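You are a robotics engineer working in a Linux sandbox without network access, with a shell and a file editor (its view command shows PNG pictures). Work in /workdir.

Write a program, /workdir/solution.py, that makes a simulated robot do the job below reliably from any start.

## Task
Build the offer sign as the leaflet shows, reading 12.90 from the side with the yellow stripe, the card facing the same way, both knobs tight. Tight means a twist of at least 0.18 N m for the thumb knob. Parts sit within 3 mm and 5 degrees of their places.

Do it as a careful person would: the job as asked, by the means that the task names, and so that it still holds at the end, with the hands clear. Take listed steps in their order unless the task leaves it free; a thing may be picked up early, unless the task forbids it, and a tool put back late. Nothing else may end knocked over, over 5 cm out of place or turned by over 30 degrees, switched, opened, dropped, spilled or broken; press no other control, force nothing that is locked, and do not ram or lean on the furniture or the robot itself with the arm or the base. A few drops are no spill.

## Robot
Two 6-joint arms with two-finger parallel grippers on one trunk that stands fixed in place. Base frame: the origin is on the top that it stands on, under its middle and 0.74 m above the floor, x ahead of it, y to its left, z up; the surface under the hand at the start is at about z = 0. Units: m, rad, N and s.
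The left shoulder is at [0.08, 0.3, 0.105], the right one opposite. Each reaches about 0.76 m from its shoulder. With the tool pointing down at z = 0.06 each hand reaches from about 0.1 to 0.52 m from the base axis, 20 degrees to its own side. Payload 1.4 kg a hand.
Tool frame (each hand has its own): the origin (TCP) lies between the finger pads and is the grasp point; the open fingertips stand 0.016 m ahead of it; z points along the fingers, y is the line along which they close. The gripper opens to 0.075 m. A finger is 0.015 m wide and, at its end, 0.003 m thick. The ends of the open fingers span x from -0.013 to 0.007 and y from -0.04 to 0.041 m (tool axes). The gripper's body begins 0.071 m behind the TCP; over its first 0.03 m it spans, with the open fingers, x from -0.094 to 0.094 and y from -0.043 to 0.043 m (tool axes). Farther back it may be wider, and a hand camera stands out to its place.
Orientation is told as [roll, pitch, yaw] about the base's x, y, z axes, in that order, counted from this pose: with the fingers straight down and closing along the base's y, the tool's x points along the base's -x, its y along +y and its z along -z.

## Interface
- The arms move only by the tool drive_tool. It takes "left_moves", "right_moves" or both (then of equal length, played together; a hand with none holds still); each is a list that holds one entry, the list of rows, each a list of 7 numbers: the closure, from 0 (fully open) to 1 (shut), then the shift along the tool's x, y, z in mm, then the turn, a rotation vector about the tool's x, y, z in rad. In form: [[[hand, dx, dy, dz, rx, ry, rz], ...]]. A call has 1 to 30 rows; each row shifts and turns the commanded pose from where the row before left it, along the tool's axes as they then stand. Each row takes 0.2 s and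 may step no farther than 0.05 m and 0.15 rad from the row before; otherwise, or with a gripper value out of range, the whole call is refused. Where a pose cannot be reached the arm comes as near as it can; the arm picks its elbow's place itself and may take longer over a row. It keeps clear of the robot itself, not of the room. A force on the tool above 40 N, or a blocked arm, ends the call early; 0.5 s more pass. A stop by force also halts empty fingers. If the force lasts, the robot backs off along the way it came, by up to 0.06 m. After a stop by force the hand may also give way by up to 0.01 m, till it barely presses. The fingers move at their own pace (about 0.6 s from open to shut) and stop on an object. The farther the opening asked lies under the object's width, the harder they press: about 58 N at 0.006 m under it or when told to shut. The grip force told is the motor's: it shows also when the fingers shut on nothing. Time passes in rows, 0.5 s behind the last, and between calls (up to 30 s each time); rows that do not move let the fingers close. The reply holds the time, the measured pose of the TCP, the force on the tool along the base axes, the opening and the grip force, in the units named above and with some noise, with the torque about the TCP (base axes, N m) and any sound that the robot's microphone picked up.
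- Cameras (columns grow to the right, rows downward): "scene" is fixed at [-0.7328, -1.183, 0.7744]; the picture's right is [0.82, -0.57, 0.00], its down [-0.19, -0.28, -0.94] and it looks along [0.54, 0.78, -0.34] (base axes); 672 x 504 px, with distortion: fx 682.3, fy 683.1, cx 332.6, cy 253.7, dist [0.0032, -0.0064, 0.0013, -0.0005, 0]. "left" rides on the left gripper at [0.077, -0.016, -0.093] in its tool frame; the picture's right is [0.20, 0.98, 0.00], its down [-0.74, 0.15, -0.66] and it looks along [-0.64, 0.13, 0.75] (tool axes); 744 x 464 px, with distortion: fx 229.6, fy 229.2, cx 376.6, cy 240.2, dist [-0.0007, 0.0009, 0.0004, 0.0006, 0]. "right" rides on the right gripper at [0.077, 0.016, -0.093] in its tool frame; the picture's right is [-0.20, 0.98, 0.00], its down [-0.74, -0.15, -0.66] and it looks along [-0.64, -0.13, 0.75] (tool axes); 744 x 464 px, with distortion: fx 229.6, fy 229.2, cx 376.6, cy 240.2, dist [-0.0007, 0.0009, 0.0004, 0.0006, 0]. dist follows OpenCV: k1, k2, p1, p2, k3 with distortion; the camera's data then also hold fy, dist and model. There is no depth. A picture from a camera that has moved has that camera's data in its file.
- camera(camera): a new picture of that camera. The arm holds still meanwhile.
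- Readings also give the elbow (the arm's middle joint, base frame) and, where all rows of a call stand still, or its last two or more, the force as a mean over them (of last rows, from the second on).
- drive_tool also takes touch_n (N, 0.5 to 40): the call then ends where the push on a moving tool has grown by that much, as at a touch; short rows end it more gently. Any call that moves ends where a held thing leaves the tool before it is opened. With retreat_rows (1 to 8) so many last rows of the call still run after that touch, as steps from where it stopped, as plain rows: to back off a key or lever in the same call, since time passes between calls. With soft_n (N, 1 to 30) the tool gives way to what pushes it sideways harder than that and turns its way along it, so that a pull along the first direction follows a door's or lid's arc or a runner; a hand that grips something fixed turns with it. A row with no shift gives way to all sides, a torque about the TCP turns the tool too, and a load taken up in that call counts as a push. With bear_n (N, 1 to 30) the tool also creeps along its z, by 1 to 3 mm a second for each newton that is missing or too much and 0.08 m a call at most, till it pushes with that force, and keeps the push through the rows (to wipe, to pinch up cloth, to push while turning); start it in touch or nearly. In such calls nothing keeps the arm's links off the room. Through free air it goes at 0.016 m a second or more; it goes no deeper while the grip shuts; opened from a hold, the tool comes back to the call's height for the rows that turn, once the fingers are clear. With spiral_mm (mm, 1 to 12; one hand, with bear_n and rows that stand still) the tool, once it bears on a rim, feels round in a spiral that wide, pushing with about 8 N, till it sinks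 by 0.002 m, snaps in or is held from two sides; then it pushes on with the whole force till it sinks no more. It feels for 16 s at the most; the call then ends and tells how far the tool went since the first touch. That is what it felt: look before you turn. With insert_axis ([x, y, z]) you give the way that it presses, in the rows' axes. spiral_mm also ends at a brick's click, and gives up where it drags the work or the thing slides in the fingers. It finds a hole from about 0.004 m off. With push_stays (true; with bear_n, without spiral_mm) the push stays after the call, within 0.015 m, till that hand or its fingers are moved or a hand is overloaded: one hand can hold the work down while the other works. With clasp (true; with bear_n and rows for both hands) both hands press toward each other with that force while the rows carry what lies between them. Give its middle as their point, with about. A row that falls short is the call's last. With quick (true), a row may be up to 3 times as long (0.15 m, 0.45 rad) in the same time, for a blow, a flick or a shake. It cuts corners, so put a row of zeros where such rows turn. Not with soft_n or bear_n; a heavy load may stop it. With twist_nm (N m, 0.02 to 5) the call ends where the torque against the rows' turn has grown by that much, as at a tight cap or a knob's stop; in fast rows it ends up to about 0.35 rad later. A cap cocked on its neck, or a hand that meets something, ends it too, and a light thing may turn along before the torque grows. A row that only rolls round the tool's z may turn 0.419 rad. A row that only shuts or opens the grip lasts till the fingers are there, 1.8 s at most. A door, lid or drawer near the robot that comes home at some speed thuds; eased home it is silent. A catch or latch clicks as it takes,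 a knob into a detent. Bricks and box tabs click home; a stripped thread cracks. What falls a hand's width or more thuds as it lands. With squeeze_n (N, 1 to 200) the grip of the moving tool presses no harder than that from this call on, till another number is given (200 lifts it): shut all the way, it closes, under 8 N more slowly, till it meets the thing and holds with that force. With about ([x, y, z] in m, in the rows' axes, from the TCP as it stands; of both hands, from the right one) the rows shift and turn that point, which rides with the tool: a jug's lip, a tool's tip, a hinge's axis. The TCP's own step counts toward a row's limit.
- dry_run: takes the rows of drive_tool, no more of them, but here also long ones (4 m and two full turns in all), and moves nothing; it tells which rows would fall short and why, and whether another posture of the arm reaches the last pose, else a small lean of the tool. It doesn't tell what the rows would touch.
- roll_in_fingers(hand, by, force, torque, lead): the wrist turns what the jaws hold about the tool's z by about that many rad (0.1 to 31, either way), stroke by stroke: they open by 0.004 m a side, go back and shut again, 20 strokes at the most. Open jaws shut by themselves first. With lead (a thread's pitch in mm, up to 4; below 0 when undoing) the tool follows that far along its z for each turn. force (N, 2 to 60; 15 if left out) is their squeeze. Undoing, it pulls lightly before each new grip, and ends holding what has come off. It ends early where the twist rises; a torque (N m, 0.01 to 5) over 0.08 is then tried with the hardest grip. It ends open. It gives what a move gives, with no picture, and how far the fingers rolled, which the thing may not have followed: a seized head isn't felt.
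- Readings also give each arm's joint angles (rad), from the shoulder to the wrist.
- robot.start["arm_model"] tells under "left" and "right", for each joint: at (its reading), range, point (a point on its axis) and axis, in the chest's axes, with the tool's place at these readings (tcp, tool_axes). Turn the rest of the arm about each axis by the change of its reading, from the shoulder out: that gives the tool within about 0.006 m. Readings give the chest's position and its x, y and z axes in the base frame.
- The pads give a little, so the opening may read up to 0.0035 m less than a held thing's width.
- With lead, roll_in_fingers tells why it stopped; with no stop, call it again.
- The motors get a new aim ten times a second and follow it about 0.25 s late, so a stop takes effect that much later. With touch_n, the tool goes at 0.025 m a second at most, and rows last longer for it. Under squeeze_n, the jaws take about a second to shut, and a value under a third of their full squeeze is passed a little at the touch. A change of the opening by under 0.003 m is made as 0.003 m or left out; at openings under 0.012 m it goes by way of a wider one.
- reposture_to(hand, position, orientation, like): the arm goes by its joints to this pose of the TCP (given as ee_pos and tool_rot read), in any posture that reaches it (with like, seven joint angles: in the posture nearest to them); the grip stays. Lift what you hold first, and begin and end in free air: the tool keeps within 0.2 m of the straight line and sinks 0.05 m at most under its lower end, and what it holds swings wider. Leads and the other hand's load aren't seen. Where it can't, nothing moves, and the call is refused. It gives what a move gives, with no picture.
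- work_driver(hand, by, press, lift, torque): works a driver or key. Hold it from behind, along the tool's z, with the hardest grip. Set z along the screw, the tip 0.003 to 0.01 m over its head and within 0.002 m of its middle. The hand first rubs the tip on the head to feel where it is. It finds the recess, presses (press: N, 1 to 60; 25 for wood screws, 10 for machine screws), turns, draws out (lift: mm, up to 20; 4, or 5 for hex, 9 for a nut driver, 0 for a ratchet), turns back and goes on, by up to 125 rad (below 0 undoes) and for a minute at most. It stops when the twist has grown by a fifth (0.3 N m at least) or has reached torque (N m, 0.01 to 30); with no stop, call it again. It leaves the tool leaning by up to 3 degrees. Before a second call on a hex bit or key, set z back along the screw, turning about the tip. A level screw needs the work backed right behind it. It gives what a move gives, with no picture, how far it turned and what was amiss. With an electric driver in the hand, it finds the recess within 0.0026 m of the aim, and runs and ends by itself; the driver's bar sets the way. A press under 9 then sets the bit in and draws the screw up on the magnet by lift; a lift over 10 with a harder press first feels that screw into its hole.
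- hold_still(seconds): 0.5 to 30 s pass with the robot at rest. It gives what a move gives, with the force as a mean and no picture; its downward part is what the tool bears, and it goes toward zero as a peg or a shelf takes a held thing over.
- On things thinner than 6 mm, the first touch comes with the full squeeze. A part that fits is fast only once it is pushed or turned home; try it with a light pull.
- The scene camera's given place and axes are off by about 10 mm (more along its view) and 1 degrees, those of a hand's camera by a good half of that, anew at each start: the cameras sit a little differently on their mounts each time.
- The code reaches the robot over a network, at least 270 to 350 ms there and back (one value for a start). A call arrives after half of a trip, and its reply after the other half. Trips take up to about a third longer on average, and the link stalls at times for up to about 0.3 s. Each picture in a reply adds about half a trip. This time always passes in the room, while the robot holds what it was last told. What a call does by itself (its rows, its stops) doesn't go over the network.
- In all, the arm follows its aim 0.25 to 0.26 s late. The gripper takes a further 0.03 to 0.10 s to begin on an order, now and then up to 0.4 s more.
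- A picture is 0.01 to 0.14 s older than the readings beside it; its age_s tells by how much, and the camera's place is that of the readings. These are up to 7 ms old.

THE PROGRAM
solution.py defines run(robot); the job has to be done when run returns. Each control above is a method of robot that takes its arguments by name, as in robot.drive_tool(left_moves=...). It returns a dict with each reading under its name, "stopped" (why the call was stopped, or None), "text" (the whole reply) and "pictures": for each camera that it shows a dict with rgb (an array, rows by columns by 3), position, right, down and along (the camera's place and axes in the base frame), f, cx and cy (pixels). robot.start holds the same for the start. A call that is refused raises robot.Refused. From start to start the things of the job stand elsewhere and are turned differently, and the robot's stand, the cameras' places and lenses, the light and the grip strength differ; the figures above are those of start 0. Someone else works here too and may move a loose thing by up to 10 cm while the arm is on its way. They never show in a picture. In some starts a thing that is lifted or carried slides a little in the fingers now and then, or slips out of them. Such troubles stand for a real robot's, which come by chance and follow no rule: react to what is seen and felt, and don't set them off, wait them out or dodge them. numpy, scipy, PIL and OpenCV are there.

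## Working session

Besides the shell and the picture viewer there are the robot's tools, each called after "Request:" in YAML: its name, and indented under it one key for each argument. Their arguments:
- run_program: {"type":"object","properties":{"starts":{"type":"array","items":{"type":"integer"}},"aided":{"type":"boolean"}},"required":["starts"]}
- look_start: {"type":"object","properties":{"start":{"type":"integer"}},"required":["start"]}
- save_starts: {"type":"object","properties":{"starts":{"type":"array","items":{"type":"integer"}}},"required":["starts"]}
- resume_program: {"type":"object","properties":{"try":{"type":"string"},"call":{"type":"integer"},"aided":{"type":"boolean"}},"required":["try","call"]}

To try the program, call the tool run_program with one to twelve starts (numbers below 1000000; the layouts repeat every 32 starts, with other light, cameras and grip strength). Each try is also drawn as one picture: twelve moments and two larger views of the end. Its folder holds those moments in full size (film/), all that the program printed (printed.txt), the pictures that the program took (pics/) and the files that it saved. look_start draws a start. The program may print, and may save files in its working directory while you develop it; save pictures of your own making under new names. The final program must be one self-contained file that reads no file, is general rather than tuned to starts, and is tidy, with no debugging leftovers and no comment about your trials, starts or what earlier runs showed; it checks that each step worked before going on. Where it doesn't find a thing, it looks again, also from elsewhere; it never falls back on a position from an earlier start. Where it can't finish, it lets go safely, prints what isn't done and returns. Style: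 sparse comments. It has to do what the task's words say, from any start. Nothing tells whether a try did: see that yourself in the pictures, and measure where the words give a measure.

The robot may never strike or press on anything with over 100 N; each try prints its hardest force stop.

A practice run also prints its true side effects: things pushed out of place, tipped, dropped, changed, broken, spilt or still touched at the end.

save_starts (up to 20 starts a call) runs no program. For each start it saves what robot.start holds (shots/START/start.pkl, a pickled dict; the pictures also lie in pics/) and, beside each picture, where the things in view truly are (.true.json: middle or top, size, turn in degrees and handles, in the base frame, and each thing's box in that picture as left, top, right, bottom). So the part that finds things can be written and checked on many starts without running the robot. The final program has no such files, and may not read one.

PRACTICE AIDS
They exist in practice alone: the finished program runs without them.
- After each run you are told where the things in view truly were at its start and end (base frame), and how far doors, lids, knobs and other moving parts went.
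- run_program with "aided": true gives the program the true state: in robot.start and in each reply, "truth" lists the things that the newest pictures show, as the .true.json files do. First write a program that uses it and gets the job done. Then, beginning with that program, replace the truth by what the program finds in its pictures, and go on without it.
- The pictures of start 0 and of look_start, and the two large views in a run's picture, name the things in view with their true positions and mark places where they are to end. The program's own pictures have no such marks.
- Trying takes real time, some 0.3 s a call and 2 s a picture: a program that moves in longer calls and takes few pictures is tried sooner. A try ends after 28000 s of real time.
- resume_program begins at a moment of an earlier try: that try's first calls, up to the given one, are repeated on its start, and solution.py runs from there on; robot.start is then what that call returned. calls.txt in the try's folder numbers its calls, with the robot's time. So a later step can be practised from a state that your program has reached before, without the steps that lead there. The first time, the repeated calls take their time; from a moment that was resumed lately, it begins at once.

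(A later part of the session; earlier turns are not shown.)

```bash
cd /workdir && ls && wc -l src/*.py dev/*.py && cat src/a_geom.py src/b_arm.py src/c_shapes.py
```

```text
data
dev
pics
runs
shots
solution.py
src
start0
tools
view
   111 src/a_geom.py
   182 src/b_arm.py
   131 src/c_shapes.py
    97 src/d_picture.py
    85 src/e_belief.py
   168 src/f_track.py
   165 src/g_sight.py
   178 src/h_plan.py
   133 src/i_drive.py
   172 src/j_survey.py
   173 src/k_grasp.py
   112 src/m_handle.py
    43 src/n_seats.py
     9 dev/bases.py
   105 dev/common.py
    21 dev/lay.py
    37 dev/off.py
    23 dev/plans.py
    25 dev/plans2.py
     8 dev/r_card.py
    15 dev/r_hand.py
    33 dev/r_knob.py
    12 dev/r_post.py
    14 dev/r_rail.py
    24 dev/r_settle.py
    10 dev/r_survey.py
    11 dev/r_tiles.py
    22 dev/rec.py
    24 dev/survey.py
     5 dev/v1.py
     5 dev/v2.py
     9 dev/v3.py
    10 dev/v4.py
     6 dev/v5.py
  2178 total
"""Build the offer sign: posts, tile rail, 12.90, card rail, card, top rail and two knobs."""
import copy
import itertools
from collections import namedtuple
from functools import cache, cached_property, partial

import cv2
import numpy as np
from scipy.optimize import linear_sum_assignment
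from scipy.spatial.transform import Rotation

EX, EY, EZ = np.eye(3)
MM = 0.001
RNG = np.random.default_rng(0)


class Trouble(Exception):
    """A step did not work out; the job looks again and tries anew."""


# ---------------------------------------------------------------- geometry

def rot(axis, angle):
    c, s = np.cos(angle), np.sin(angle)
    i, j = (axis + 1) % 3, (axis + 2) % 3
    R = np.zeros(np.shape(angle) + (3, 3))
    R[..., axis, axis] = 1
    R[..., i, i] = R[..., j, j] = c
    R[..., j, i], R[..., i, j] = s, -s
    return R


def exp_rot(v):
    v = np.array(v, float)
    return Rotation.from_rotvec(v.reshape(-1, 3)).as_matrix().reshape(v.shape + (3,))


def log_rot(R):
    return Rotation.from_matrix(R.reshape(-1, 3, 3).copy()).as_rotvec().reshape(R.shape[:-1])


def frame(p=(0, 0, 0), R=np.eye(3)):
    T = np.zeros(np.broadcast_shapes(np.shape(p)[:-1], R.shape[:-2]) + (4, 4))
    T[..., :3, :3], T[..., :3, 3], T[..., 3, 3] = R, p, 1
    return T


def pos(T):
    return T[..., :3, 3]


def axes(T):
    return T[..., :3, :3]


def turned(R, v):
    return (R @ np.asarray(v, float)[..., None])[..., 0]


def inv(T):
    back = axes(T).swapaxes(-1, -2)
    return frame(-turned(back, pos(T)), back)


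def apply(T, points):
    points = np.asarray(points, float)
    if points.ndim == 1:
        return turned(axes(T), points) + pos(T)
    return points @ axes(T).swapaxes(-1, -2) + pos(T)[..., None, :]


def shifted(T, d):
    return frame(pos(T) + d, axes(T))


def nudged(T, d):
    """T shifted by d[:3] and turned about its own origin by d[3:], both in the outer axes."""
    return frame(pos(T) + d[..., :3], exp_rot(d[..., 3:]) @ axes(T))


def between(A, B):
    return np.concatenate([pos(B) - pos(A), log_rot(axes(B) @ axes(A).swapaxes(-1, -2))], -1)


def twists(R, centre):
    """Columns: how a shift along, and a turn about, the axes R at centre move the origin."""
    return np.block([[R, np.cross(centre, R.T).T], [np.zeros((3, 3)), R]])


def yaw_of(T):
    return np.arctan2(T[..., 1, 0], T[..., 0, 0])


def wrap(a, period=2 * np.pi):
    return (a + period / 2) % period - period / 2


def norm(v):
    return np.sqrt(np.einsum("...i,...i", v, v))


def unit(v):
    return v / np.maximum(norm(v), 1e-12)[..., None]


def grid(*values):
    return np.array(list(itertools.product(*values)), float)


def ramp(x, zero, one):
    return np.clip((x - zero) / (one - zero), 0, 1)
# ---------------------------------------------------------------- the arms

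DOWN = np.diag([-1.0, 1.0, -1.0])
LOW = np.array([-2.58, -1.535, 0.035, -1.535, -1.535, -2.059])
HIGH = np.array([2.58, 2.059, 3.054, 1.535, 1.535, 2.059])
UPPER_ARM, FOREARM, WRIST_DROP = 0.264, np.array([0.245, 0, 0.06]), 0.074
ELBOW_BEND = np.arctan2(FOREARM[2], FOREARM[0])
WRIST_TO_TCP = np.array([0.044, 0, 0.1663])
STIFFNESS = np.array([80.0, 80, 80, 10, 10, 10])
FRICTION_LAG = np.array([7, 15, 14, 14, 12, 11]) * 1e-3
FULL_GAP = 0.075

# Rows of an arm's calibration: per joint an offset, a drift, sag under weight, play against the
# travel, play under weight and a gain; then the mount's and the camera's six small errors.
OFFSET, DRIFT, SAG, PLAY, SLACK, GAIN, MOUNT, LENS = range(8)
CAL_MEAN, CAL_SPREAD = np.zeros((2, 8, 6))
CAL_MEAN[SAG] = np.array([0, 0.8, 2, 4, 1, 0]) * 1e-3
CAL_MEAN[PLAY] = np.array([-3, -1.2, -0.5, -1, -2, -2.5]) * 1e-3
CAL_SPREAD[:] = np.array([[25, 25, 25, 25, 25, 25], [1, 1, 1.2, 2, 2, 2], [0, 1, 1.5, 3, 3, 3],
                          [2, 1.2, 1, 1.5, 2, 2], [0, 0.5, 0.5, 3, 2, 3], [3, 3, 3, 3, 3, 3],
                          [8, 8, 8, 22, 22, 22], [5, 5, 5, 7, 7, 7]]) * 1e-3


def chain(q):
    """Joint points, joint axes and the tool's frame, counted from the shoulder."""
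    q = np.moveaxis(q, -1, 0)
    swing = rot(2, q[0])
    wrist = swing @ rot(1, q[1] + q[2] + q[3] - np.pi)
    hand = wrist @ rot(0, q[4])
    R = hand @ rot(2, q[5]) @ DOWN
    shoulder = 0.02 * swing[..., 0]
    elbow = shoulder + UPPER_ARM * (swing @ rot(1, q[1]))[..., 2]
    knuckle = elbow + swing @ rot(1, q[1] + q[2] - np.pi / 2) @ FOREARM
    centre = knuckle - WRIST_DROP * wrist[..., 2]
    points = np.stack([0 * shoulder, shoulder, elbow, knuckle, centre, centre], -2)
    pitch = swing[..., 1]
    spindles = np.stack([swing[..., 2], pitch, pitch, pitch, wrist[..., 0], hand[..., 2]], -2)
    return points, spindles, frame(centre + R @ WRIST_TO_TCP, R)


def joint_angles(T):
    """Inverse of chain; NaN where the pose is out of reach."""
    centre = pos(T) - axes(T) @ WRIST_TO_TCP
    swing = np.arctan2(centre[..., 1], centre[..., 0])
    M = rot(2, -swing) @ axes(T) @ DOWN
    pitch = np.arctan2(M[..., 0, 2], M[..., 2, 2])
    r = norm(centre[..., :2]) - 0.02 + WRIST_DROP * np.sin(pitch)
    z = centre[..., 2] + WRIST_DROP * np.cos(pitch)
    fore = norm(FOREARM)
    c = (r * r + z * z - UPPER_ARM ** 2 - fore ** 2) / (2 * UPPER_ARM * fore)
    bend = np.arccos(np.where((abs(c) < 1) & (norm(centre[..., :2]) > 0.05), c, np.nan))
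    lean = np.arctan2(r, z) - np.arctan2(fore * np.sin(bend), UPPER_ARM + fore * np.cos(bend))
    elbow = bend + ELBOW_BEND
    return np.stack([swing, lean, elbow, pitch + np.pi - lean - elbow,
                     -np.arcsin(np.clip(M[..., 1, 2], -1, 1)),
                     np.arctan2(M[..., 1, 0], M[..., 1, 1])], -1)


def within_limits(q, margin=0.05):
    return ((q > LOW + margin) & (q < HIGH - margin)).all(-1) & (q[..., 2] > ELBOW_BEND + 0.2)


def weight_torque(q):
    points, spindles, tool = chain(q)
    centres = np.concatenate([(points[..., 1:5, :] + points[..., 2:, :]) / 2,
                              apply(tool, [[-0.04, 0, -0.095]])], -2)
    weights = -9.81 * np.array([1.47, 0.98, 0.47, 0.35, 0.6])
    borne = np.triu(np.ones((6, 6)))[:, 1:] * weights
    levers = borne @ centres - borne.sum(1)[:, None] * points
    return (np.cross(levers, EZ) * spindles).sum(-1)


def finger_thickness(z):
    return np.interp(z, [-0.053, -0.012, 0.016], [0.0245, 0.0072, 0.0023])


def finger_back(z):
    return np.interp(z, [-0.065, -0.042, 0.016], [-0.09, -0.053, -0.006])


def finger_balls():
    balls = []
    for z in np.array([14.5, 9, 3, -4, -12, -21, -31, -43, -57]) * MM:
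        r = finger_thickness(z) / 2
        back, front = finger_back(z) + r, 0.007 - r
        count = int((front - back) / max(1.8 * r, 0.007)) + 2
        balls += [(x, r, z, r) for x in np.linspace(back, front, count)]
    return np.array(balls)


FINGER, LIMB_BALLS = finger_balls(), 13
PALM = np.vstack([grid(np.linspace(-0.085, -0.003, 6), [-0.034, -0.016, 0, 0.016, 0.034], [-0.079], [0.0105]),
                  grid([-0.044], [0], [-0.105, -0.13, -0.16, -0.19], [0.033]),
                  [(x, -0.003 - 0.17 * x, -0.111, 0.007) for x in np.arange(0, 0.07, 0.011)],
                  [(0.088, -0.019, -0.106, 0.017)]])


def pose_told(reply, name):
    turn = Rotation.from_euler("xyz", reply[name + "_tool_rot"]).as_matrix()
    return frame(reply[name + "_ee_pos"], turn @ DOWN)


def camera_told(shot):
    return frame(shot["position"], exp_rot(log_rot(np.array([shot["right"], shot["down"], shot["along"]]).T)))


class Arm:
    """An arm's state as read, and its true shape as far as the pictures have told it."""

    def __init__(self, name, index):
        self.name, self.side = name, 1 if name == "left" else -1
        self.home = np.array([0.06, 0.3 * self.side, 0.105])
        self.cal, self.slots = CAL_MEAN.copy(), index + np.arange(CAL_MEAN.size).reshape(8, 6)
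        self.q = self.aim = self.goal = None
        self.way, self.lean, self.seen_at, self.bias = np.zeros((4, 6))
        self.lag = FRICTION_LAG.copy()
        self.gap, self.closure, self.held = FULL_GAP, 0.0, None

    def read(self, reply):
        q = np.array(reply[self.name + "_joint angles"])[[0, 1, 3, 4, 5, 6]]
        self.q = (q - [0, 0, 0, 0, np.pi / 2, 0]) * [-self.side, 1, 1, 1, self.side, self.side]
        self.gap = reply[self.name + "_finger_gap"]
        self.read_pose(pose_told(reply, self.name))

    def read_pose(self, T):
        """A told pose has finer steps than the told joint angles."""
        q = joint_angles(shifted(T, -self.home))
        if abs(q - self.q).max() < 0.1:
            self.q = q

    def terms(self, q, way):
        torque, one = weight_torque(q), np.ones_like(q)
        return np.stack([one, one, torque, way * one, np.tanh(torque / 0.03),
                         q - [0, 0.5, 1.3, 1, 0, 0]], -2)

    def error(self, q, way):
        return (self.terms(q, way) * self.cal[:MOUNT]).sum(-2)

    def mount(self):
        return nudged(frame(self.home), self.cal[MOUNT])

    def lens(self):
        s = self.side
        R = np.array([[0.2028 * s, 0.9792, 0], [-0.7388, 0.153 * s, -0.6563],
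                      [-0.6427, 0.1331 * s, 0.7545]]).T
        return nudged(frame([0.0775, -0.0168 * s, -0.0938], exp_rot(log_rot(R))), self.cal[LENS])

    def links(self, q=None, way=0):
        if q is None:
            q, way = self.q, self.way
        points, spindles, tool = chain(q + self.error(q, way))
        mount = self.mount()
        return apply(mount, points), spindles @ axes(mount).T, mount @ tool

    def tool(self, q=None, way=0):
        return self.links(q, way)[2]

    def solve(self, T, way=0):
        """The readings at which the tool truly stands at T."""
        q = joint_angles(inv(self.mount()) @ T)
        return q - self.error(q - self.cal[OFFSET], way)

    def jacobian(self, q, way=0):
        points, spindles, _ = self.links(q, way)
        return np.vstack([np.cross(points, spindles).T, spindles.T])

    def balls(self, q, gap):
        """Centres and radii of balls that fill the arm, the fingers first."""
        points, spindles, tool = self.links(q)
        hand = np.vstack([FINGER, FINGER * [1, -1, 1, 1], PALM * [1, self.side, 1, 1]])
        spread = np.repeat([EY / 2, -EY / 2, 0 * EY], [len(FINGER), len(FINGER), len(PALM)], 0)
        shoulder, elbow, knuckle, centre = np.moveaxis(points[..., 1:5, :], -2, 0)
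        bow = unit(np.cross(knuckle - elbow, spindles[..., 2, :]))
        motor = spindles[..., 4, :]
        limbs = [(shoulder + t * (elbow - shoulder), 0.048) for t in (0.4, 0.6, 0.8, 1)]
        limbs += [(elbow + t * (knuckle - elbow) + 0.045 * (1 - t) * bow, 0.04)
                  for t in (0.2, 0.36, 0.52, 0.68, 0.84)]
        limbs += [(knuckle, 0.048), (centre + 0.045 * motor, 0.036), (centre + 0.08 * motor, 0.039),
                  ((knuckle + centre) / 2 + 0.04 * motor, 0.036)]
        centres = np.concatenate([apply(tool, hand[:, :3] + np.multiply.outer(gap, spread)),
                                  np.stack([c for c, _ in limbs], -2)], -2)
        return centres, np.r_[hand[:, 3], [r for _, r in limbs]]
# ---------------------------------------------------------------- the parts' shapes

DARK, WHITE, RED, YELLOW, GREEN, WOOD, METAL = range(7)
QUARTER = np.pi / 2


class Shape:
    """Edges to be found in pictures, boxes to keep clear of, and a coloured skin.

    It is given in mm with z from the foot, and kept in m about its middle. x runs along
    the part, and its printed side faces -y.
    """

    def __init__(self, size, colour):
        self.size, self.colour = np.array(size) * MM, colour
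        self.edges, self.boxes = np.zeros((0, 13)), np.zeros((0, 6))
        self.skin, self.halo = np.zeros((0, 7)), np.zeros((0, 10))
        self.badge = None

    def point(self, p):
        return np.asarray(p, float) * MM - self.size[2] / 2 * EZ

    def edge(self, a, b, face, other, outline_only=False):
        self.edges = np.vstack([self.edges, np.r_[self.point(a), self.point(b), face, other, outline_only]])

    def box(self, size, at=(0, 0, 0), edges=True, foot=True, painted=True):
        half = np.array(size) / 2
        middle = at + half[2] * EZ
        self.boxes = np.vstack([self.boxes, np.r_[self.point(middle), half * MM]])
        for i, j, k in ((0, 1, 2), (1, 2, 0), (2, 0, 1)):
            u, v, w = np.eye(3)[[i, j, k]]
            for a, b in grid([-1, 1], [-1, 1]):
                centre = middle + a * half[i] * u + b * half[j] * v
                if edges and (foot or centre[2] > at[2]):
                    self.edge(centre - half[k] * w, centre + half[k] * w, a * u, b * v)
                for t in spaced(size[k], 30, 2) if painted else ():
                    p = self.point(centre + 5 * (a * u + b * v) + t * w)
                    self.halo = np.vstack([self.halo, np.r_[p, a * u, b * v, min(size[k] / 2, 30)]])
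            for a in (-1, 1) if painted else ():
                face = self.spots(middle + a * half[k] * w, size[i] * u, size[j] * v, a * w)
                self.skin = np.vstack([self.skin, face])
        return self

    def spots(self, middle, u, v, face):
        steps = grid(*(spaced(norm(side), 26, 1 + (norm(side) > 10) + (norm(side) > 26)) for side in (u, v)))
        area = norm(u) * norm(v) / len(steps)
        return np.array([np.r_[self.point(middle + a * unit(u) + b * unit(v)), face, area] for a, b in steps])

    def loop(self, corners, face):
        for a, b in zip(corners, np.roll(corners, -1, 0)):
            self.edge(a, b, face, face)
        return self

    def patch(self, middle, size, face=EZ, colour=None):
        u, v = size[0] * EX, size[1] * np.cross(face, EX)
        if colour is not None:
            kept = (self.skin[:, 3:6] @ face < 0.5) | (
                abs((self.skin[:, :3] - self.point(middle)) @ unit(np.array([u, v])).T)
                > (np.array(size) / 2 + 2) * MM).any(1)
            self.skin = self.skin[kept]
            self.badge = colour, self.spots(middle, u, v, face)
        return self.loop([middle + (a * u + b * v) / 2 for a, b in ((-1, -1), (1, -1), (1, 1), (-1, 1))], face)

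    def rod(self, radius, foot, top, rims):
        spokes = rot(2, np.arange(25) * np.pi / 12)[..., 0]
        faces = unit(spokes[:-1] + spokes[1:])
        for k in range(24):
            a, b = radius * spokes[k:k + 2]
            self.edge(a + foot * EZ, a + top * EZ, faces[k], faces[k - 1], outline_only=True)
            for z, end in ((top, EZ), (foot, -EZ))[:rims]:
                self.edge(a + z * EZ, b + z * EZ, faces[k], end)
        return self

    @cached_property
    def rim(self):
        """Points all over the shape's edges, to test it against obstacles while it is carried."""
        return np.vstack([box[:3] + grid(*(np.linspace(-h, h, int(h / 0.011) + 2) for h in box[3:]))
                          for box in self.boxes])

    @cached_property
    def weight(self):
        return 9.81 * (2400 if self.colour == METAL else 850) * 8 * self.boxes[:, 3:].prod(1).sum()

    def resting(self, turns):
        """The shape's poses on the table, turned as given."""
        return frame(abs(turns[..., 2, :]) @ self.size[:, None] / 2 * EZ, turns)


def spaced(length, step, least):
    count = max(round(length / step), least)
    return ((np.arange(count) + 0.5) / count - 0.5) * length


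def rail(height, colour):
    return Shape((236, 24, height), colour).box((236, 24, height))


SPAN = 100
BASE = Shape((260, 96, 36), DARK).box((260, 96, 12)).patch((0, -34.3, 12), (120, 16.6), EZ, YELLOW)
TILE_RAIL = rail(14, RED).patch((0, 0, 14), (160, 15))
CARD_RAIL = rail(20, WHITE).patch((0, 0, 20), (171, 4.6))
TOP_RAIL = rail(12, DARK)
for end in (-SPAN, SPAN):
    BASE.box((26, 26, 24), (end, 0, 12), foot=False, painted=False).patch((end, 0, 36), (14, 14))
    TILE_RAIL.patch((end, 0, 14), (12.7, 12.7)).patch((end, 0, 0), (12.7, 12.7), -EZ)
    CARD_RAIL.patch((end, 0, 20), (12.8, 12.8)).patch((end, 0, 0), (12.8, 12.8), -EZ)
    TOP_RAIL.loop(3.75 * rot(2, np.arange(8) * np.pi / 4)[..., 0] + (end, 0, 12), EZ)
POST = (Shape((20, 20, 170), METAL).box((12, 12, 148)).box((20, 20, 4), (0, 0, 22), painted=False)
        .rod(3, 148, 170, rims=1).box((5, 5, 22), (0, 0, 148), edges=False, painted=False))
HOLDER = Shape((200, 80, 24), WOOD).box((200, 80, 24))
CARD = Shape((170, 4, 62), WHITE).box((170, 4, 62)).patch((-55, -2, 30.5), (50, 49), -EY, GREEN)
KNOB = Shape((28, 28, 20), DARK).rod(14, 6.5, 20, rims=2).box((23, 23, 20), edges=False)
TILE_WIDTHS = {"1": 31, "2": 35, ".": 17, "9": 36, "0": 37, "3": 34, "6": 36}
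TILES = {mark: Shape((width, 14, 50), YELLOW).box((width, 14, 50)) for mark, width in TILE_WIDTHS.items()}
LEAFLET = (Shape((420, 2, 297), WHITE).box((420, 2, 297))
           .box((420, 70, 200), (0, 36, 0), edges=False, painted=False))
LEAFLET_LEAN = rot(0, -0.47)


def open_fingers(side):
    """The edges of the open fingers that stand out against the room in the hand's own camera."""
    shape, toward_lens = Shape((0, 0, 0), METAL), unit(np.array([0.7, 0, -0.7]))
    lines = [(k, a, b) for k in (-1, 1) for a, b in (((7, 2.85, 15), (7, 7.63, -12)),
                                                     ((7, 7.63, -12), (7, 23, -48.7)),
                                                     ((-7.1, 0, 14.2), (-54.1, 2.36, -41.6)))]
    lines += [(1, (6, 0, 15.7), (-6, 0, 14.3)), (-1, (4, 24.4, -62.6), (-27, 24.4, -62.6)),
              (1, (4, 26, -68.8), (-18, 26, -68.8))]
    for k, *ends in lines:
        a, b = (np.array(ends) + [0, 37.45, 0]) * [1, k * side, 1]
        shape.edge(a, b, toward_lens, toward_lens)
    return shape
```

```bash
cd /workdir && cat src/d_picture.py src/e_belief.py src/f_track.py
```

```text
# ---------------------------------------------------------------- pictures

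class Picture:
    """One picture of a hand's camera, with the arm's state when it was taken."""

    def __init__(self, arm, arms, shot):
        self.arm, self.q, self.way, self.gap = arm, arm.q.copy(), arm.way.copy(), arm.gap
        self.rgb = np.asarray(shot["rgb"])
        self.focal = np.array([shot["f"], shot.get("fy", shot["f"])])
        self.centre = np.array([shot["cx"], shot["cy"]])
        self.dist = shot.get("dist", [0] * 5)
        balls = [np.column_stack(other.balls(other.q, other.gap)) for other in arms]
        self.balls = np.vstack([b[-LIMB_BALLS:] if other is arm else b for b, other in zip(balls, arms)])
        self.last = np.array(self.rgb.shape[1::-1]) - 1

    def tool(self):
        return self.arm.tool(self.q, self.way)

    def pose(self):
        return self.tool() @ self.arm.lens()

    def pixels(self, seen):
        """Where points, given in the camera's axes, show; those behind it fall far outside."""
        ahead = np.maximum(seen[..., 2], 1e-3)
        x, y = np.clip(seen[..., 0] / ahead, -4, 4), np.clip(seen[..., 1] / ahead, -4, 4)
        k1, k2, p1, p2 = self.dist[:4]
        r2 = np.minimum(x * x + y * y, 5)
        swell = 1 + k1 * r2 + k2 * r2 * r2
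        u = x * swell + 2 * p1 * x * y + p2 * (r2 + 2 * x * x)
        v = y * swell + 2 * p2 * x * y + p1 * (r2 + 2 * y * y)
        return np.stack([np.where(seen[..., 2] > 0.01, u, 9), v], -1) * self.focal + self.centre

    def lookup(self, image, u):
        whole = np.clip(u + 0.5, 0, self.last).astype(int)
        return image[whole[..., 1], whole[..., 0]]

    def sample(self, u):
        return cv2.remap(self.rgb.astype(np.float32), u.astype(np.float32), None, cv2.INTER_LINEAR)

    def free_of_hand(self, gap):
        """1 where the camera sees past its own hand, 0 there and along the picture's border."""
        free = np.zeros(self.rgb.shape[:2], np.uint8)
        free[3:-3, 3:-3] = 1
        levels = [0.016, -0.012, -0.042, -0.053, -0.072]
        pieces = [[(x, k * (gap / 2 + t), z) for z in pair for x in (finger_back(z), 0.007)
                   for t in (0, finger_thickness(z) + 0.001)]
                  for pair in zip(levels, levels[1:]) for k in (-1, 1)]
        pieces.append(grid([-0.07, 0.008], [-0.046, 0.046], [-0.069, -0.125]))
        pieces.append(grid([-0.03, 0.008], self.arm.side * (gap / 2 + np.array([-0.036, 0.026])), [-0.0625, -0.072]))
        for piece in pieces:
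            outline = self.pixels(apply(inv(self.arm.lens()), piece))
            cv2.fillConvexPoly(free, cv2.convexHull(np.round(outline).astype(np.int32)), 0)
        return cv2.erode(free, np.ones((7, 7), np.uint8))

    @cached_property
    def free(self):
        return self.free_of_hand(self.gap)

    def on_plane(self, u, height):
        """Where the rays through pixels meet a level plane; NaN where they run upward."""
        camera = self.pose()
        rays = np.c_[(u - self.centre) / self.focal, np.ones(len(u))] @ axes(camera).T
        return pos(camera) + rays * (height - camera[2, 3]) / np.where(rays[:, 2:] < -0.02, rays[:, 2:], np.nan)

    def balanced(self):
        """The picture in multiples of the table's colour."""
        u = grid(range(8, self.last[0], 12), range(8, self.last[1], 12))
        free = self.lookup(self.free, u) > 0
        near = free & (norm(self.on_plane(u, 0)[:, :2] - [0.2, self.pose()[1, 3]]) < 0.4)
        samples = self.lookup(self.rgb, u[near if near.sum() > 60 else free]).astype(float)
        grey = samples.std(1) < 0.2 * samples.mean(1)
        table = np.median(samples[grey] if grey.sum() > 20 else samples, 0)
        return ((self.rgb + 3.0) / (table + 3)).astype(np.float32)

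    @cached_property
    def colours(self):
        """How much each pixel is of each colour. Dark and white only count against their surroundings."""
        r, g, b = cv2.split(cv2.GaussianBlur(self.balanced(), (0, 0), 0.6))
        light, rich = np.log((r + g + b) / 3), 1 - b / np.maximum(r, g)
        hue = (g - b) / np.maximum(r - b, 0.02)
        vivid = ramp(rich, 0.22, 0.36)
        yellow = vivid * ramp(hue, 0.6, 0.7) * ramp(hue, 1.4, 1.1)
        red = vivid * ramp(hue, 0.33, 0.22)
        printed = vivid * cv2.morphologyEx(yellow, cv2.MORPH_CLOSE, np.ones((11, 11), np.uint8))
        maps = {DARK: (1 - vivid) * np.clip(-light / 0.35, -1.5, 2.5) - vivid,
                WHITE: (1 - vivid) * np.clip(light / 0.3 + np.minimum(rich, 0.15) / 0.12, -1.5, 3) - vivid,
                RED: red * (1 - printed),
                YELLOW: printed,
                GREEN: vivid * ramp(hue, 1.4, 2),
                WOOD: vivid * ramp(hue, 0.22, 0.33) * ramp(hue, 0.7, 0.6),
                METAL: (1 - vivid) * np.minimum(abs(light - cv2.blur(light, (41, 41))) / 0.15, 2)}
        return np.stack([maps[colour] for colour in sorted(maps)]).astype(np.float16)

    @cached_property
    def window(self):
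        """The part of the picture to aim things at."""
        return cv2.erode(self.free_of_hand(FULL_GAP), np.ones((25, 25), np.uint8))
# ---------------------------------------------------------------- what is where

ON_TABLE = np.array([4, 4, 0.2, 2, 2, 80]) * 1e-3
STANDING = np.array([1.5, 1.5, 0.3, 10, 10, 20]) * 1e-3


class Thing:
    """A part with its pose: in the tool's frame while an arm holds it, else in the room's."""

    def __init__(self, name, shape, slots):
        self.name, self.shape, self.slots = name, shape, slots
        self.T, self.arm = None, None

    def pose(self):
        return self.arm.tool() @ self.T if self.arm else self.T

    def boxes(self, T=None):
        T = self.pose() if T is None else T
        return [(T @ frame(box[:3]), box[3:]) for box in self.shape.boxes]


class Belief:
    """One Kalman filter over both arms' calibration and the poses of all things."""

    def __init__(self):
        self.arms = [Arm("left", 0), Arm("right", CAL_MEAN.size)]
        self.things = []
        self.cov = np.diag(np.tile(CAL_SPREAD.ravel(), 2) ** 2)

    def known(self):
        return [thing for thing in self.things if thing.T is not None]

    def add(self, name, shape):
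        thing = Thing(name, shape, len(self.cov) + np.arange(6))
        self.things.append(thing)
        self.cov = np.pad(self.cov, (0, 6))
        return thing

    def put(self, thing, T, spread=ON_TABLE, arm=None, pivot=None):
        thing.T, thing.arm = T, arm
        self.cov[thing.slots] = self.cov[:, thing.slots] = 0
        self.loosen(thing, spread, pivot)

    def loosen(self, thing, spread, pivot=None):
        """Allow for a shift, and for a turn about pivot, that has not been seen."""
        moves = twists(np.eye(3), np.zeros(3) if pivot is None else pivot - pos(thing.T)) * spread
        self.cov[np.ix_(thing.slots, thing.slots)] += moves @ moves.T

    def wander(self, arm, q):
        """What the calibration does not explain fades as the arm moves on."""
        keep = 0.97 * np.exp(-abs(q - arm.seen_at).sum() / 0.6)
        slots = arm.slots[DRIFT]
        arm.cal[DRIFT] *= keep
        self.cov[slots] *= keep
        self.cov[:, slots] *= keep
        self.cov[slots, slots] += (1 - keep ** 2) * CAL_SPREAD[DRIFT] ** 2
        arm.seen_at = q.copy()

    def tool_twists(self, arm, q, way):
        J = np.zeros((6, len(self.cov)))
        J[:, arm.slots[:MOUNT]] = arm.jacobian(q, way)[:, None] * arm.terms(q, way)
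        J[:, arm.slots[MOUNT]] = twists(np.eye(3), pos(arm.mount()))
        return J

    def seen_from(self, picture, thing):
        """How the filter's state moves a thing against a picture's camera."""
        J = -self.tool_twists(picture.arm, picture.q, picture.way)
        J[:, picture.arm.slots[LENS]] = -twists(axes(picture.tool()), pos(picture.pose()))
        place = pos(thing.pose())
        if thing.arm:
            J += self.tool_twists(thing.arm, thing.arm.q, thing.arm.way)
        J[:, thing.slots] = twists(axes(thing.arm.tool()) if thing.arm else np.eye(3), place)
        return twists(np.eye(3), -place) @ J

    def correct(self, J, information, pull):
        """Take in a measurement of J @ state, given as information and information @ value."""
        cross = self.cov @ J.T
        gain = cross @ np.linalg.inv(np.eye(6) + information @ J @ cross)
        change = gain @ pull
        self.cov -= gain @ information @ cross.T
        self.cov = (self.cov + self.cov.T) / 2
        for arm in self.arms:
            arm.cal += change[arm.slots]
        for thing in self.known():
            thing.T = nudged(thing.T, change[thing.slots])
# ---------------------------------------------------------------- matching shapes to pictures

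def block(x, y, z):
    low, high = np.array([x, y, z], float).T
    return frame((low + high) / 2), (high - low) / 2


FIXTURES = [block((-0.052, 0.052), (-0.052, 0.052), (0, 0.1)), block((-0.25, 0.03), (-0.03, 0.03), (0.1, 0.8))]
for y in (0.3, -0.3):
    FIXTURES += [block((0.02, 0.1), (y - 0.04, y + 0.04), (0, 0.15)),
                 block((0.02, 0.097), (y - 0.102, y + 0.102), (0, 0.002))]


def behind(eye, points, boxes, pad):
    """Which points are hidden from the eye by boxes."""
    if not boxes:
        return np.zeros(len(points), bool)
    back, half = inv(np.array([T for T, _ in boxes])), np.array([h for _, h in boxes])[:, None] + pad
    start = apply(back, eye)[:, None]
    rays = apply(back, points) - start + 1e-12
    cuts = np.sort([(half - start) / rays, (-half - start) / rays], 0)
    return (np.maximum(cuts[0].max(-1), 0) < np.minimum(cuts[1].min(-1), 1)).any(0)


def behind_balls(eye, points, balls):
    rays = points - eye
    along = np.clip((balls[:, :3] - eye) @ rays.T / norm(rays) ** 2, 0, 1)
    return (norm(along[..., None] * rays - (balls[:, None, :3] - eye)) < balls[:, 3:] + 0.003).any(0)


def in_sight(picture, points, boxes):
    camera = picture.pose()
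    shown = picture.lookup(picture.free, picture.pixels(apply(inv(camera), points))) > 0
    shown[shown] = ~(behind(pos(camera), points[shown], boxes, 0.001)
                     | behind_balls(pos(camera), points[shown], picture.balls))
    return shown


def colour_match(picture, shape, poses, open_view):
    """For each pose: how well the shape's colour fills its outline and ends there, and how much of it shows."""
    M = inv(picture.pose()) @ poses
    eye = pos(inv(M))

    def facing(spots, first):
        return eye @ spots[:, first:first + 3].T - (spots[:, :3] * spots[:, first:first + 3]).sum(1)

    def sample(spots, weights, colour):
        u = picture.pixels(apply(M, spots[:, :3]))
        shown = weights * picture.lookup(open_view, u)
        share = shown.sum(1) / (weights.sum(1) + 1e-9)
        return picture.lookup(picture.colours[colour], u), shown / (shown.sum(1, keepdims=True) + 1e-9), share

    skin, halo = shape.skin, shape.halo
    inner, inner_weights, shown = sample(skin, np.maximum(facing(skin, 3), 0) * skin[:, 6], shape.colour)
    outer, outer_weights, around = sample(halo, (facing(halo, 3) * facing(halo, 6) < 0) * halo[:, 9], shape.colour)
    high, low = (inner * inner_weights).sum(1, keepdims=True), (outer * outer_weights).sum(1, keepdims=True)
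    level, step = (high + low) / 2, np.maximum(high - low, 0.1) / 3
    fits = ((ramp(inner, level - step, level + step) * inner_weights).sum(1)
            - (ramp(outer, level - step, level + step) * outer_weights).sum(1)) * ramp(high - low, 0, 0.7)[:, 0]
    if shape.badge:
        colour, spots = shape.badge
        values, weights, share = sample(spots, np.ones_like(facing(spots, 3)), colour)
        share *= ramp(facing(spots, 3)[:, 0] / norm(eye), 0.1, 0.3) / 2
        fits += share * ((values * weights).sum(1) - fits)
    return fits, np.minimum(shown, 1.5 * around)


def climb(score, poses, step, rounds=(1, 0.6, 0.35, 0.2), keep=10):
    """Random search: the best poses are scattered again and again, by less each time."""
    for shrink in rounds:
        best = poses[np.argsort(-score(poses))[:keep]]
        noise = shrink * RNG.normal(size=(24, len(best), 6)) @ step.T
        poses = np.concatenate([best, nudged(best, noise).reshape(-1, 4, 4)])
    scores = score(poses)
    return poses[scores.argmax()], scores.max()


def root(cov):
    values, vectors = np.linalg.eigh(cov)
    return vectors * np.sqrt(np.maximum(values, 1e-14))


class Outline:
    """Points along those edges of a shape that a picture should show."""

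    def __init__(self, picture, shape, T, boxes):
        self.picture, self.camera = picture, picture.pose()
        edges, eye = shape.edges, apply(inv(T), pos(self.camera))
        a, b = edges[:, :3], edges[:, 3:6]
        view = unit(eye - (a + b) / 2)
        facing = np.array([(view * edges[:, 6:9]).sum(1), (view * edges[:, 9:12]).sum(1)])
        visible = np.where(edges[:, 12] > 0, facing.prod(0) < 0, facing.max(0) > 0.12)
        if shape.colour == DARK:
            visible &= np.maximum(apply(T, a)[:, 2], apply(T, b)[:, 2]) > 0.002
        span = norm(np.cross(view, b - a)) / norm(eye - (a + b) / 2) * picture.focal[0]
        counts = visible * np.clip(np.round(span / 4 + 0.2), 0, 30).astype(int)
        self.edge = np.repeat(np.arange(len(edges)), counts)
        t = (np.arange(counts.sum()) - np.repeat(counts.cumsum() - counts, counts) + 0.5) / counts[self.edge]
        self.points, self.along = a[self.edge] + t[:, None] * (b - a)[self.edge], unit(b - a)[self.edge]
        total = len(t)
        own = [(T @ frame(box[:3]), box[3:]) for box in shape.boxes]
        places = apply(T, self.points)
        kept = in_sight(picture, places, boxes) & ~behind(pos(self.camera), places, own, -0.0004)
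        self.points, self.along, self.edge = self.points[kept], self.along[kept], self.edge[kept]
        self.shown = kept.sum() / max(total, 1)

    def project(self, T):
        """Pixels, steps across the edges there, and by how many steps a nudge of T moves them."""
        M = inv(self.camera) @ T
        seen = apply(M, self.points)
        u = self.picture.pixels(seen)
        normals = unit(self.picture.pixels(seen + 1e-4 * self.along @ axes(M).T) - u) @ [[0, 1], [-1, 0]]
        scaled = normals * self.picture.focal / seen[:, 2:]
        pull = np.c_[scaled, -(scaled * seen[:, :2]).sum(1) / seen[:, 2]] @ axes(self.camera).T
        stride = np.maximum(0.0006 * self.picture.focal[0] / seen[:, 2:], 1)
        return u, normals * stride, np.c_[pull, np.cross(self.points @ axes(T).T, pull)] / stride

    def contrast(self, u, normals, reach):
        """The strength of edges across each point, at offsets of half a step."""
        offsets = np.arange(-2 * reach - 2, 2 * reach + 3) / 2
        beside = np.vstack([u + side * normals @ [[0, -1], [1, 0]] for side in (-1, 0, 1)])
        where = beside[:, None] + offsets[:, None] * np.tile(normals, (3, 1))[:, None]
        lines = self.picture.sample(where).reshape(3, len(u), -1, 3).mean(0)
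        return offsets[2:-2], norm(lines[:, 4:] - lines[:, :-4]) / np.sqrt(lines[:, 2:-2].mean(2) + 15)

    def nearest_edges(self, u, normals, reach):
        offsets, strength = self.contrast(u, normals, reach)
        left, middle, right = strength[:, :-2], strength[:, 1:-1], strength[:, 2:]
        merit = ((middle >= left) & (middle > right) & (middle > 0.9)) * np.minimum(middle, 5)
        rows, k = np.arange(len(u)), (merit * np.exp(-(offsets[1:-1] / reach) ** 2)).argmax(1)
        a, b, c = left[rows, k], middle[rows, k], right[rows, k]
        shift = np.clip(0.25 * (a - c) / np.minimum(a - 2 * b + c, -1e-6), -0.25, 0.25)
        return offsets[k + 1] + shift, np.minimum(merit[rows, k] / 3, 1)

    def search(self, T, cov):
        """The pose within cov whose edges lie best on the picture's."""
        u, normals, J = self.project(T)
        moves = J @ root(cov)
        spread = norm(moves).max()
        if spread < 0.8:
            return T
        reach = int(min(3 * spread + 2, 24))
        strength = np.minimum(self.contrast(u, normals, reach)[1] / 4, 1) ** 0.7
        best, rows = np.zeros((1, 6)), np.arange(len(u))
        for shrink in (1, 0.5, 0.25, 0.12):
            table = cv2.GaussianBlur(strength, (0, 0), 1 + 0.5 * spread * shrink, sigmaY=0.01)
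            trials = best[RNG.integers(len(best), size=700)] + shrink * RNG.normal(size=(700, 6))
            trials[:len(best)] = best
            columns = np.clip(2 * (trials @ moves.T + reach) + 0.5, 0, 4 * reach).astype(int)
            best = trials[np.argsort(0.002 * norm(trials) ** 2 - table[rows, columns].mean(1))[:12]]
        return nudged(T, root(cov) @ best[0])

    def refine(self, T, prior, cov):
        """Fit the edges from T on. Gives the pose, what the edges tell about prior, and their support."""
        crowd = np.bincount(self.edge)[self.edge]
        precision = np.linalg.inv(cov + 1e-12 * np.eye(6))
        for reach in (3, 2, 2):
            u, normals, J = self.project(T)
            offsets, strength = self.nearest_edges(u, normals, reach)
            start, step = between(prior, T), np.zeros(6)
            for _ in range(4):
                misses = offsets - J @ step
                weights = strength / (1 + (misses / (0.3 * reach)) ** 2) ** 2 / (0.3 ** 2 + crowd * 0.15 ** 2)
                information, pull = J.T * weights @ J, J.T @ (weights * (offsets + J @ start))
                step = np.linalg.solve(information + precision, pull) - start
            T = nudged(T, step)
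        blur = np.linalg.inv(np.eye(6) + information * np.square([1.2e-4] * 3 + [1.2e-3] * 3))
        return T, blur @ information, blur @ pull, ((strength > 0) & (abs(misses) < 0.8)).mean()
```

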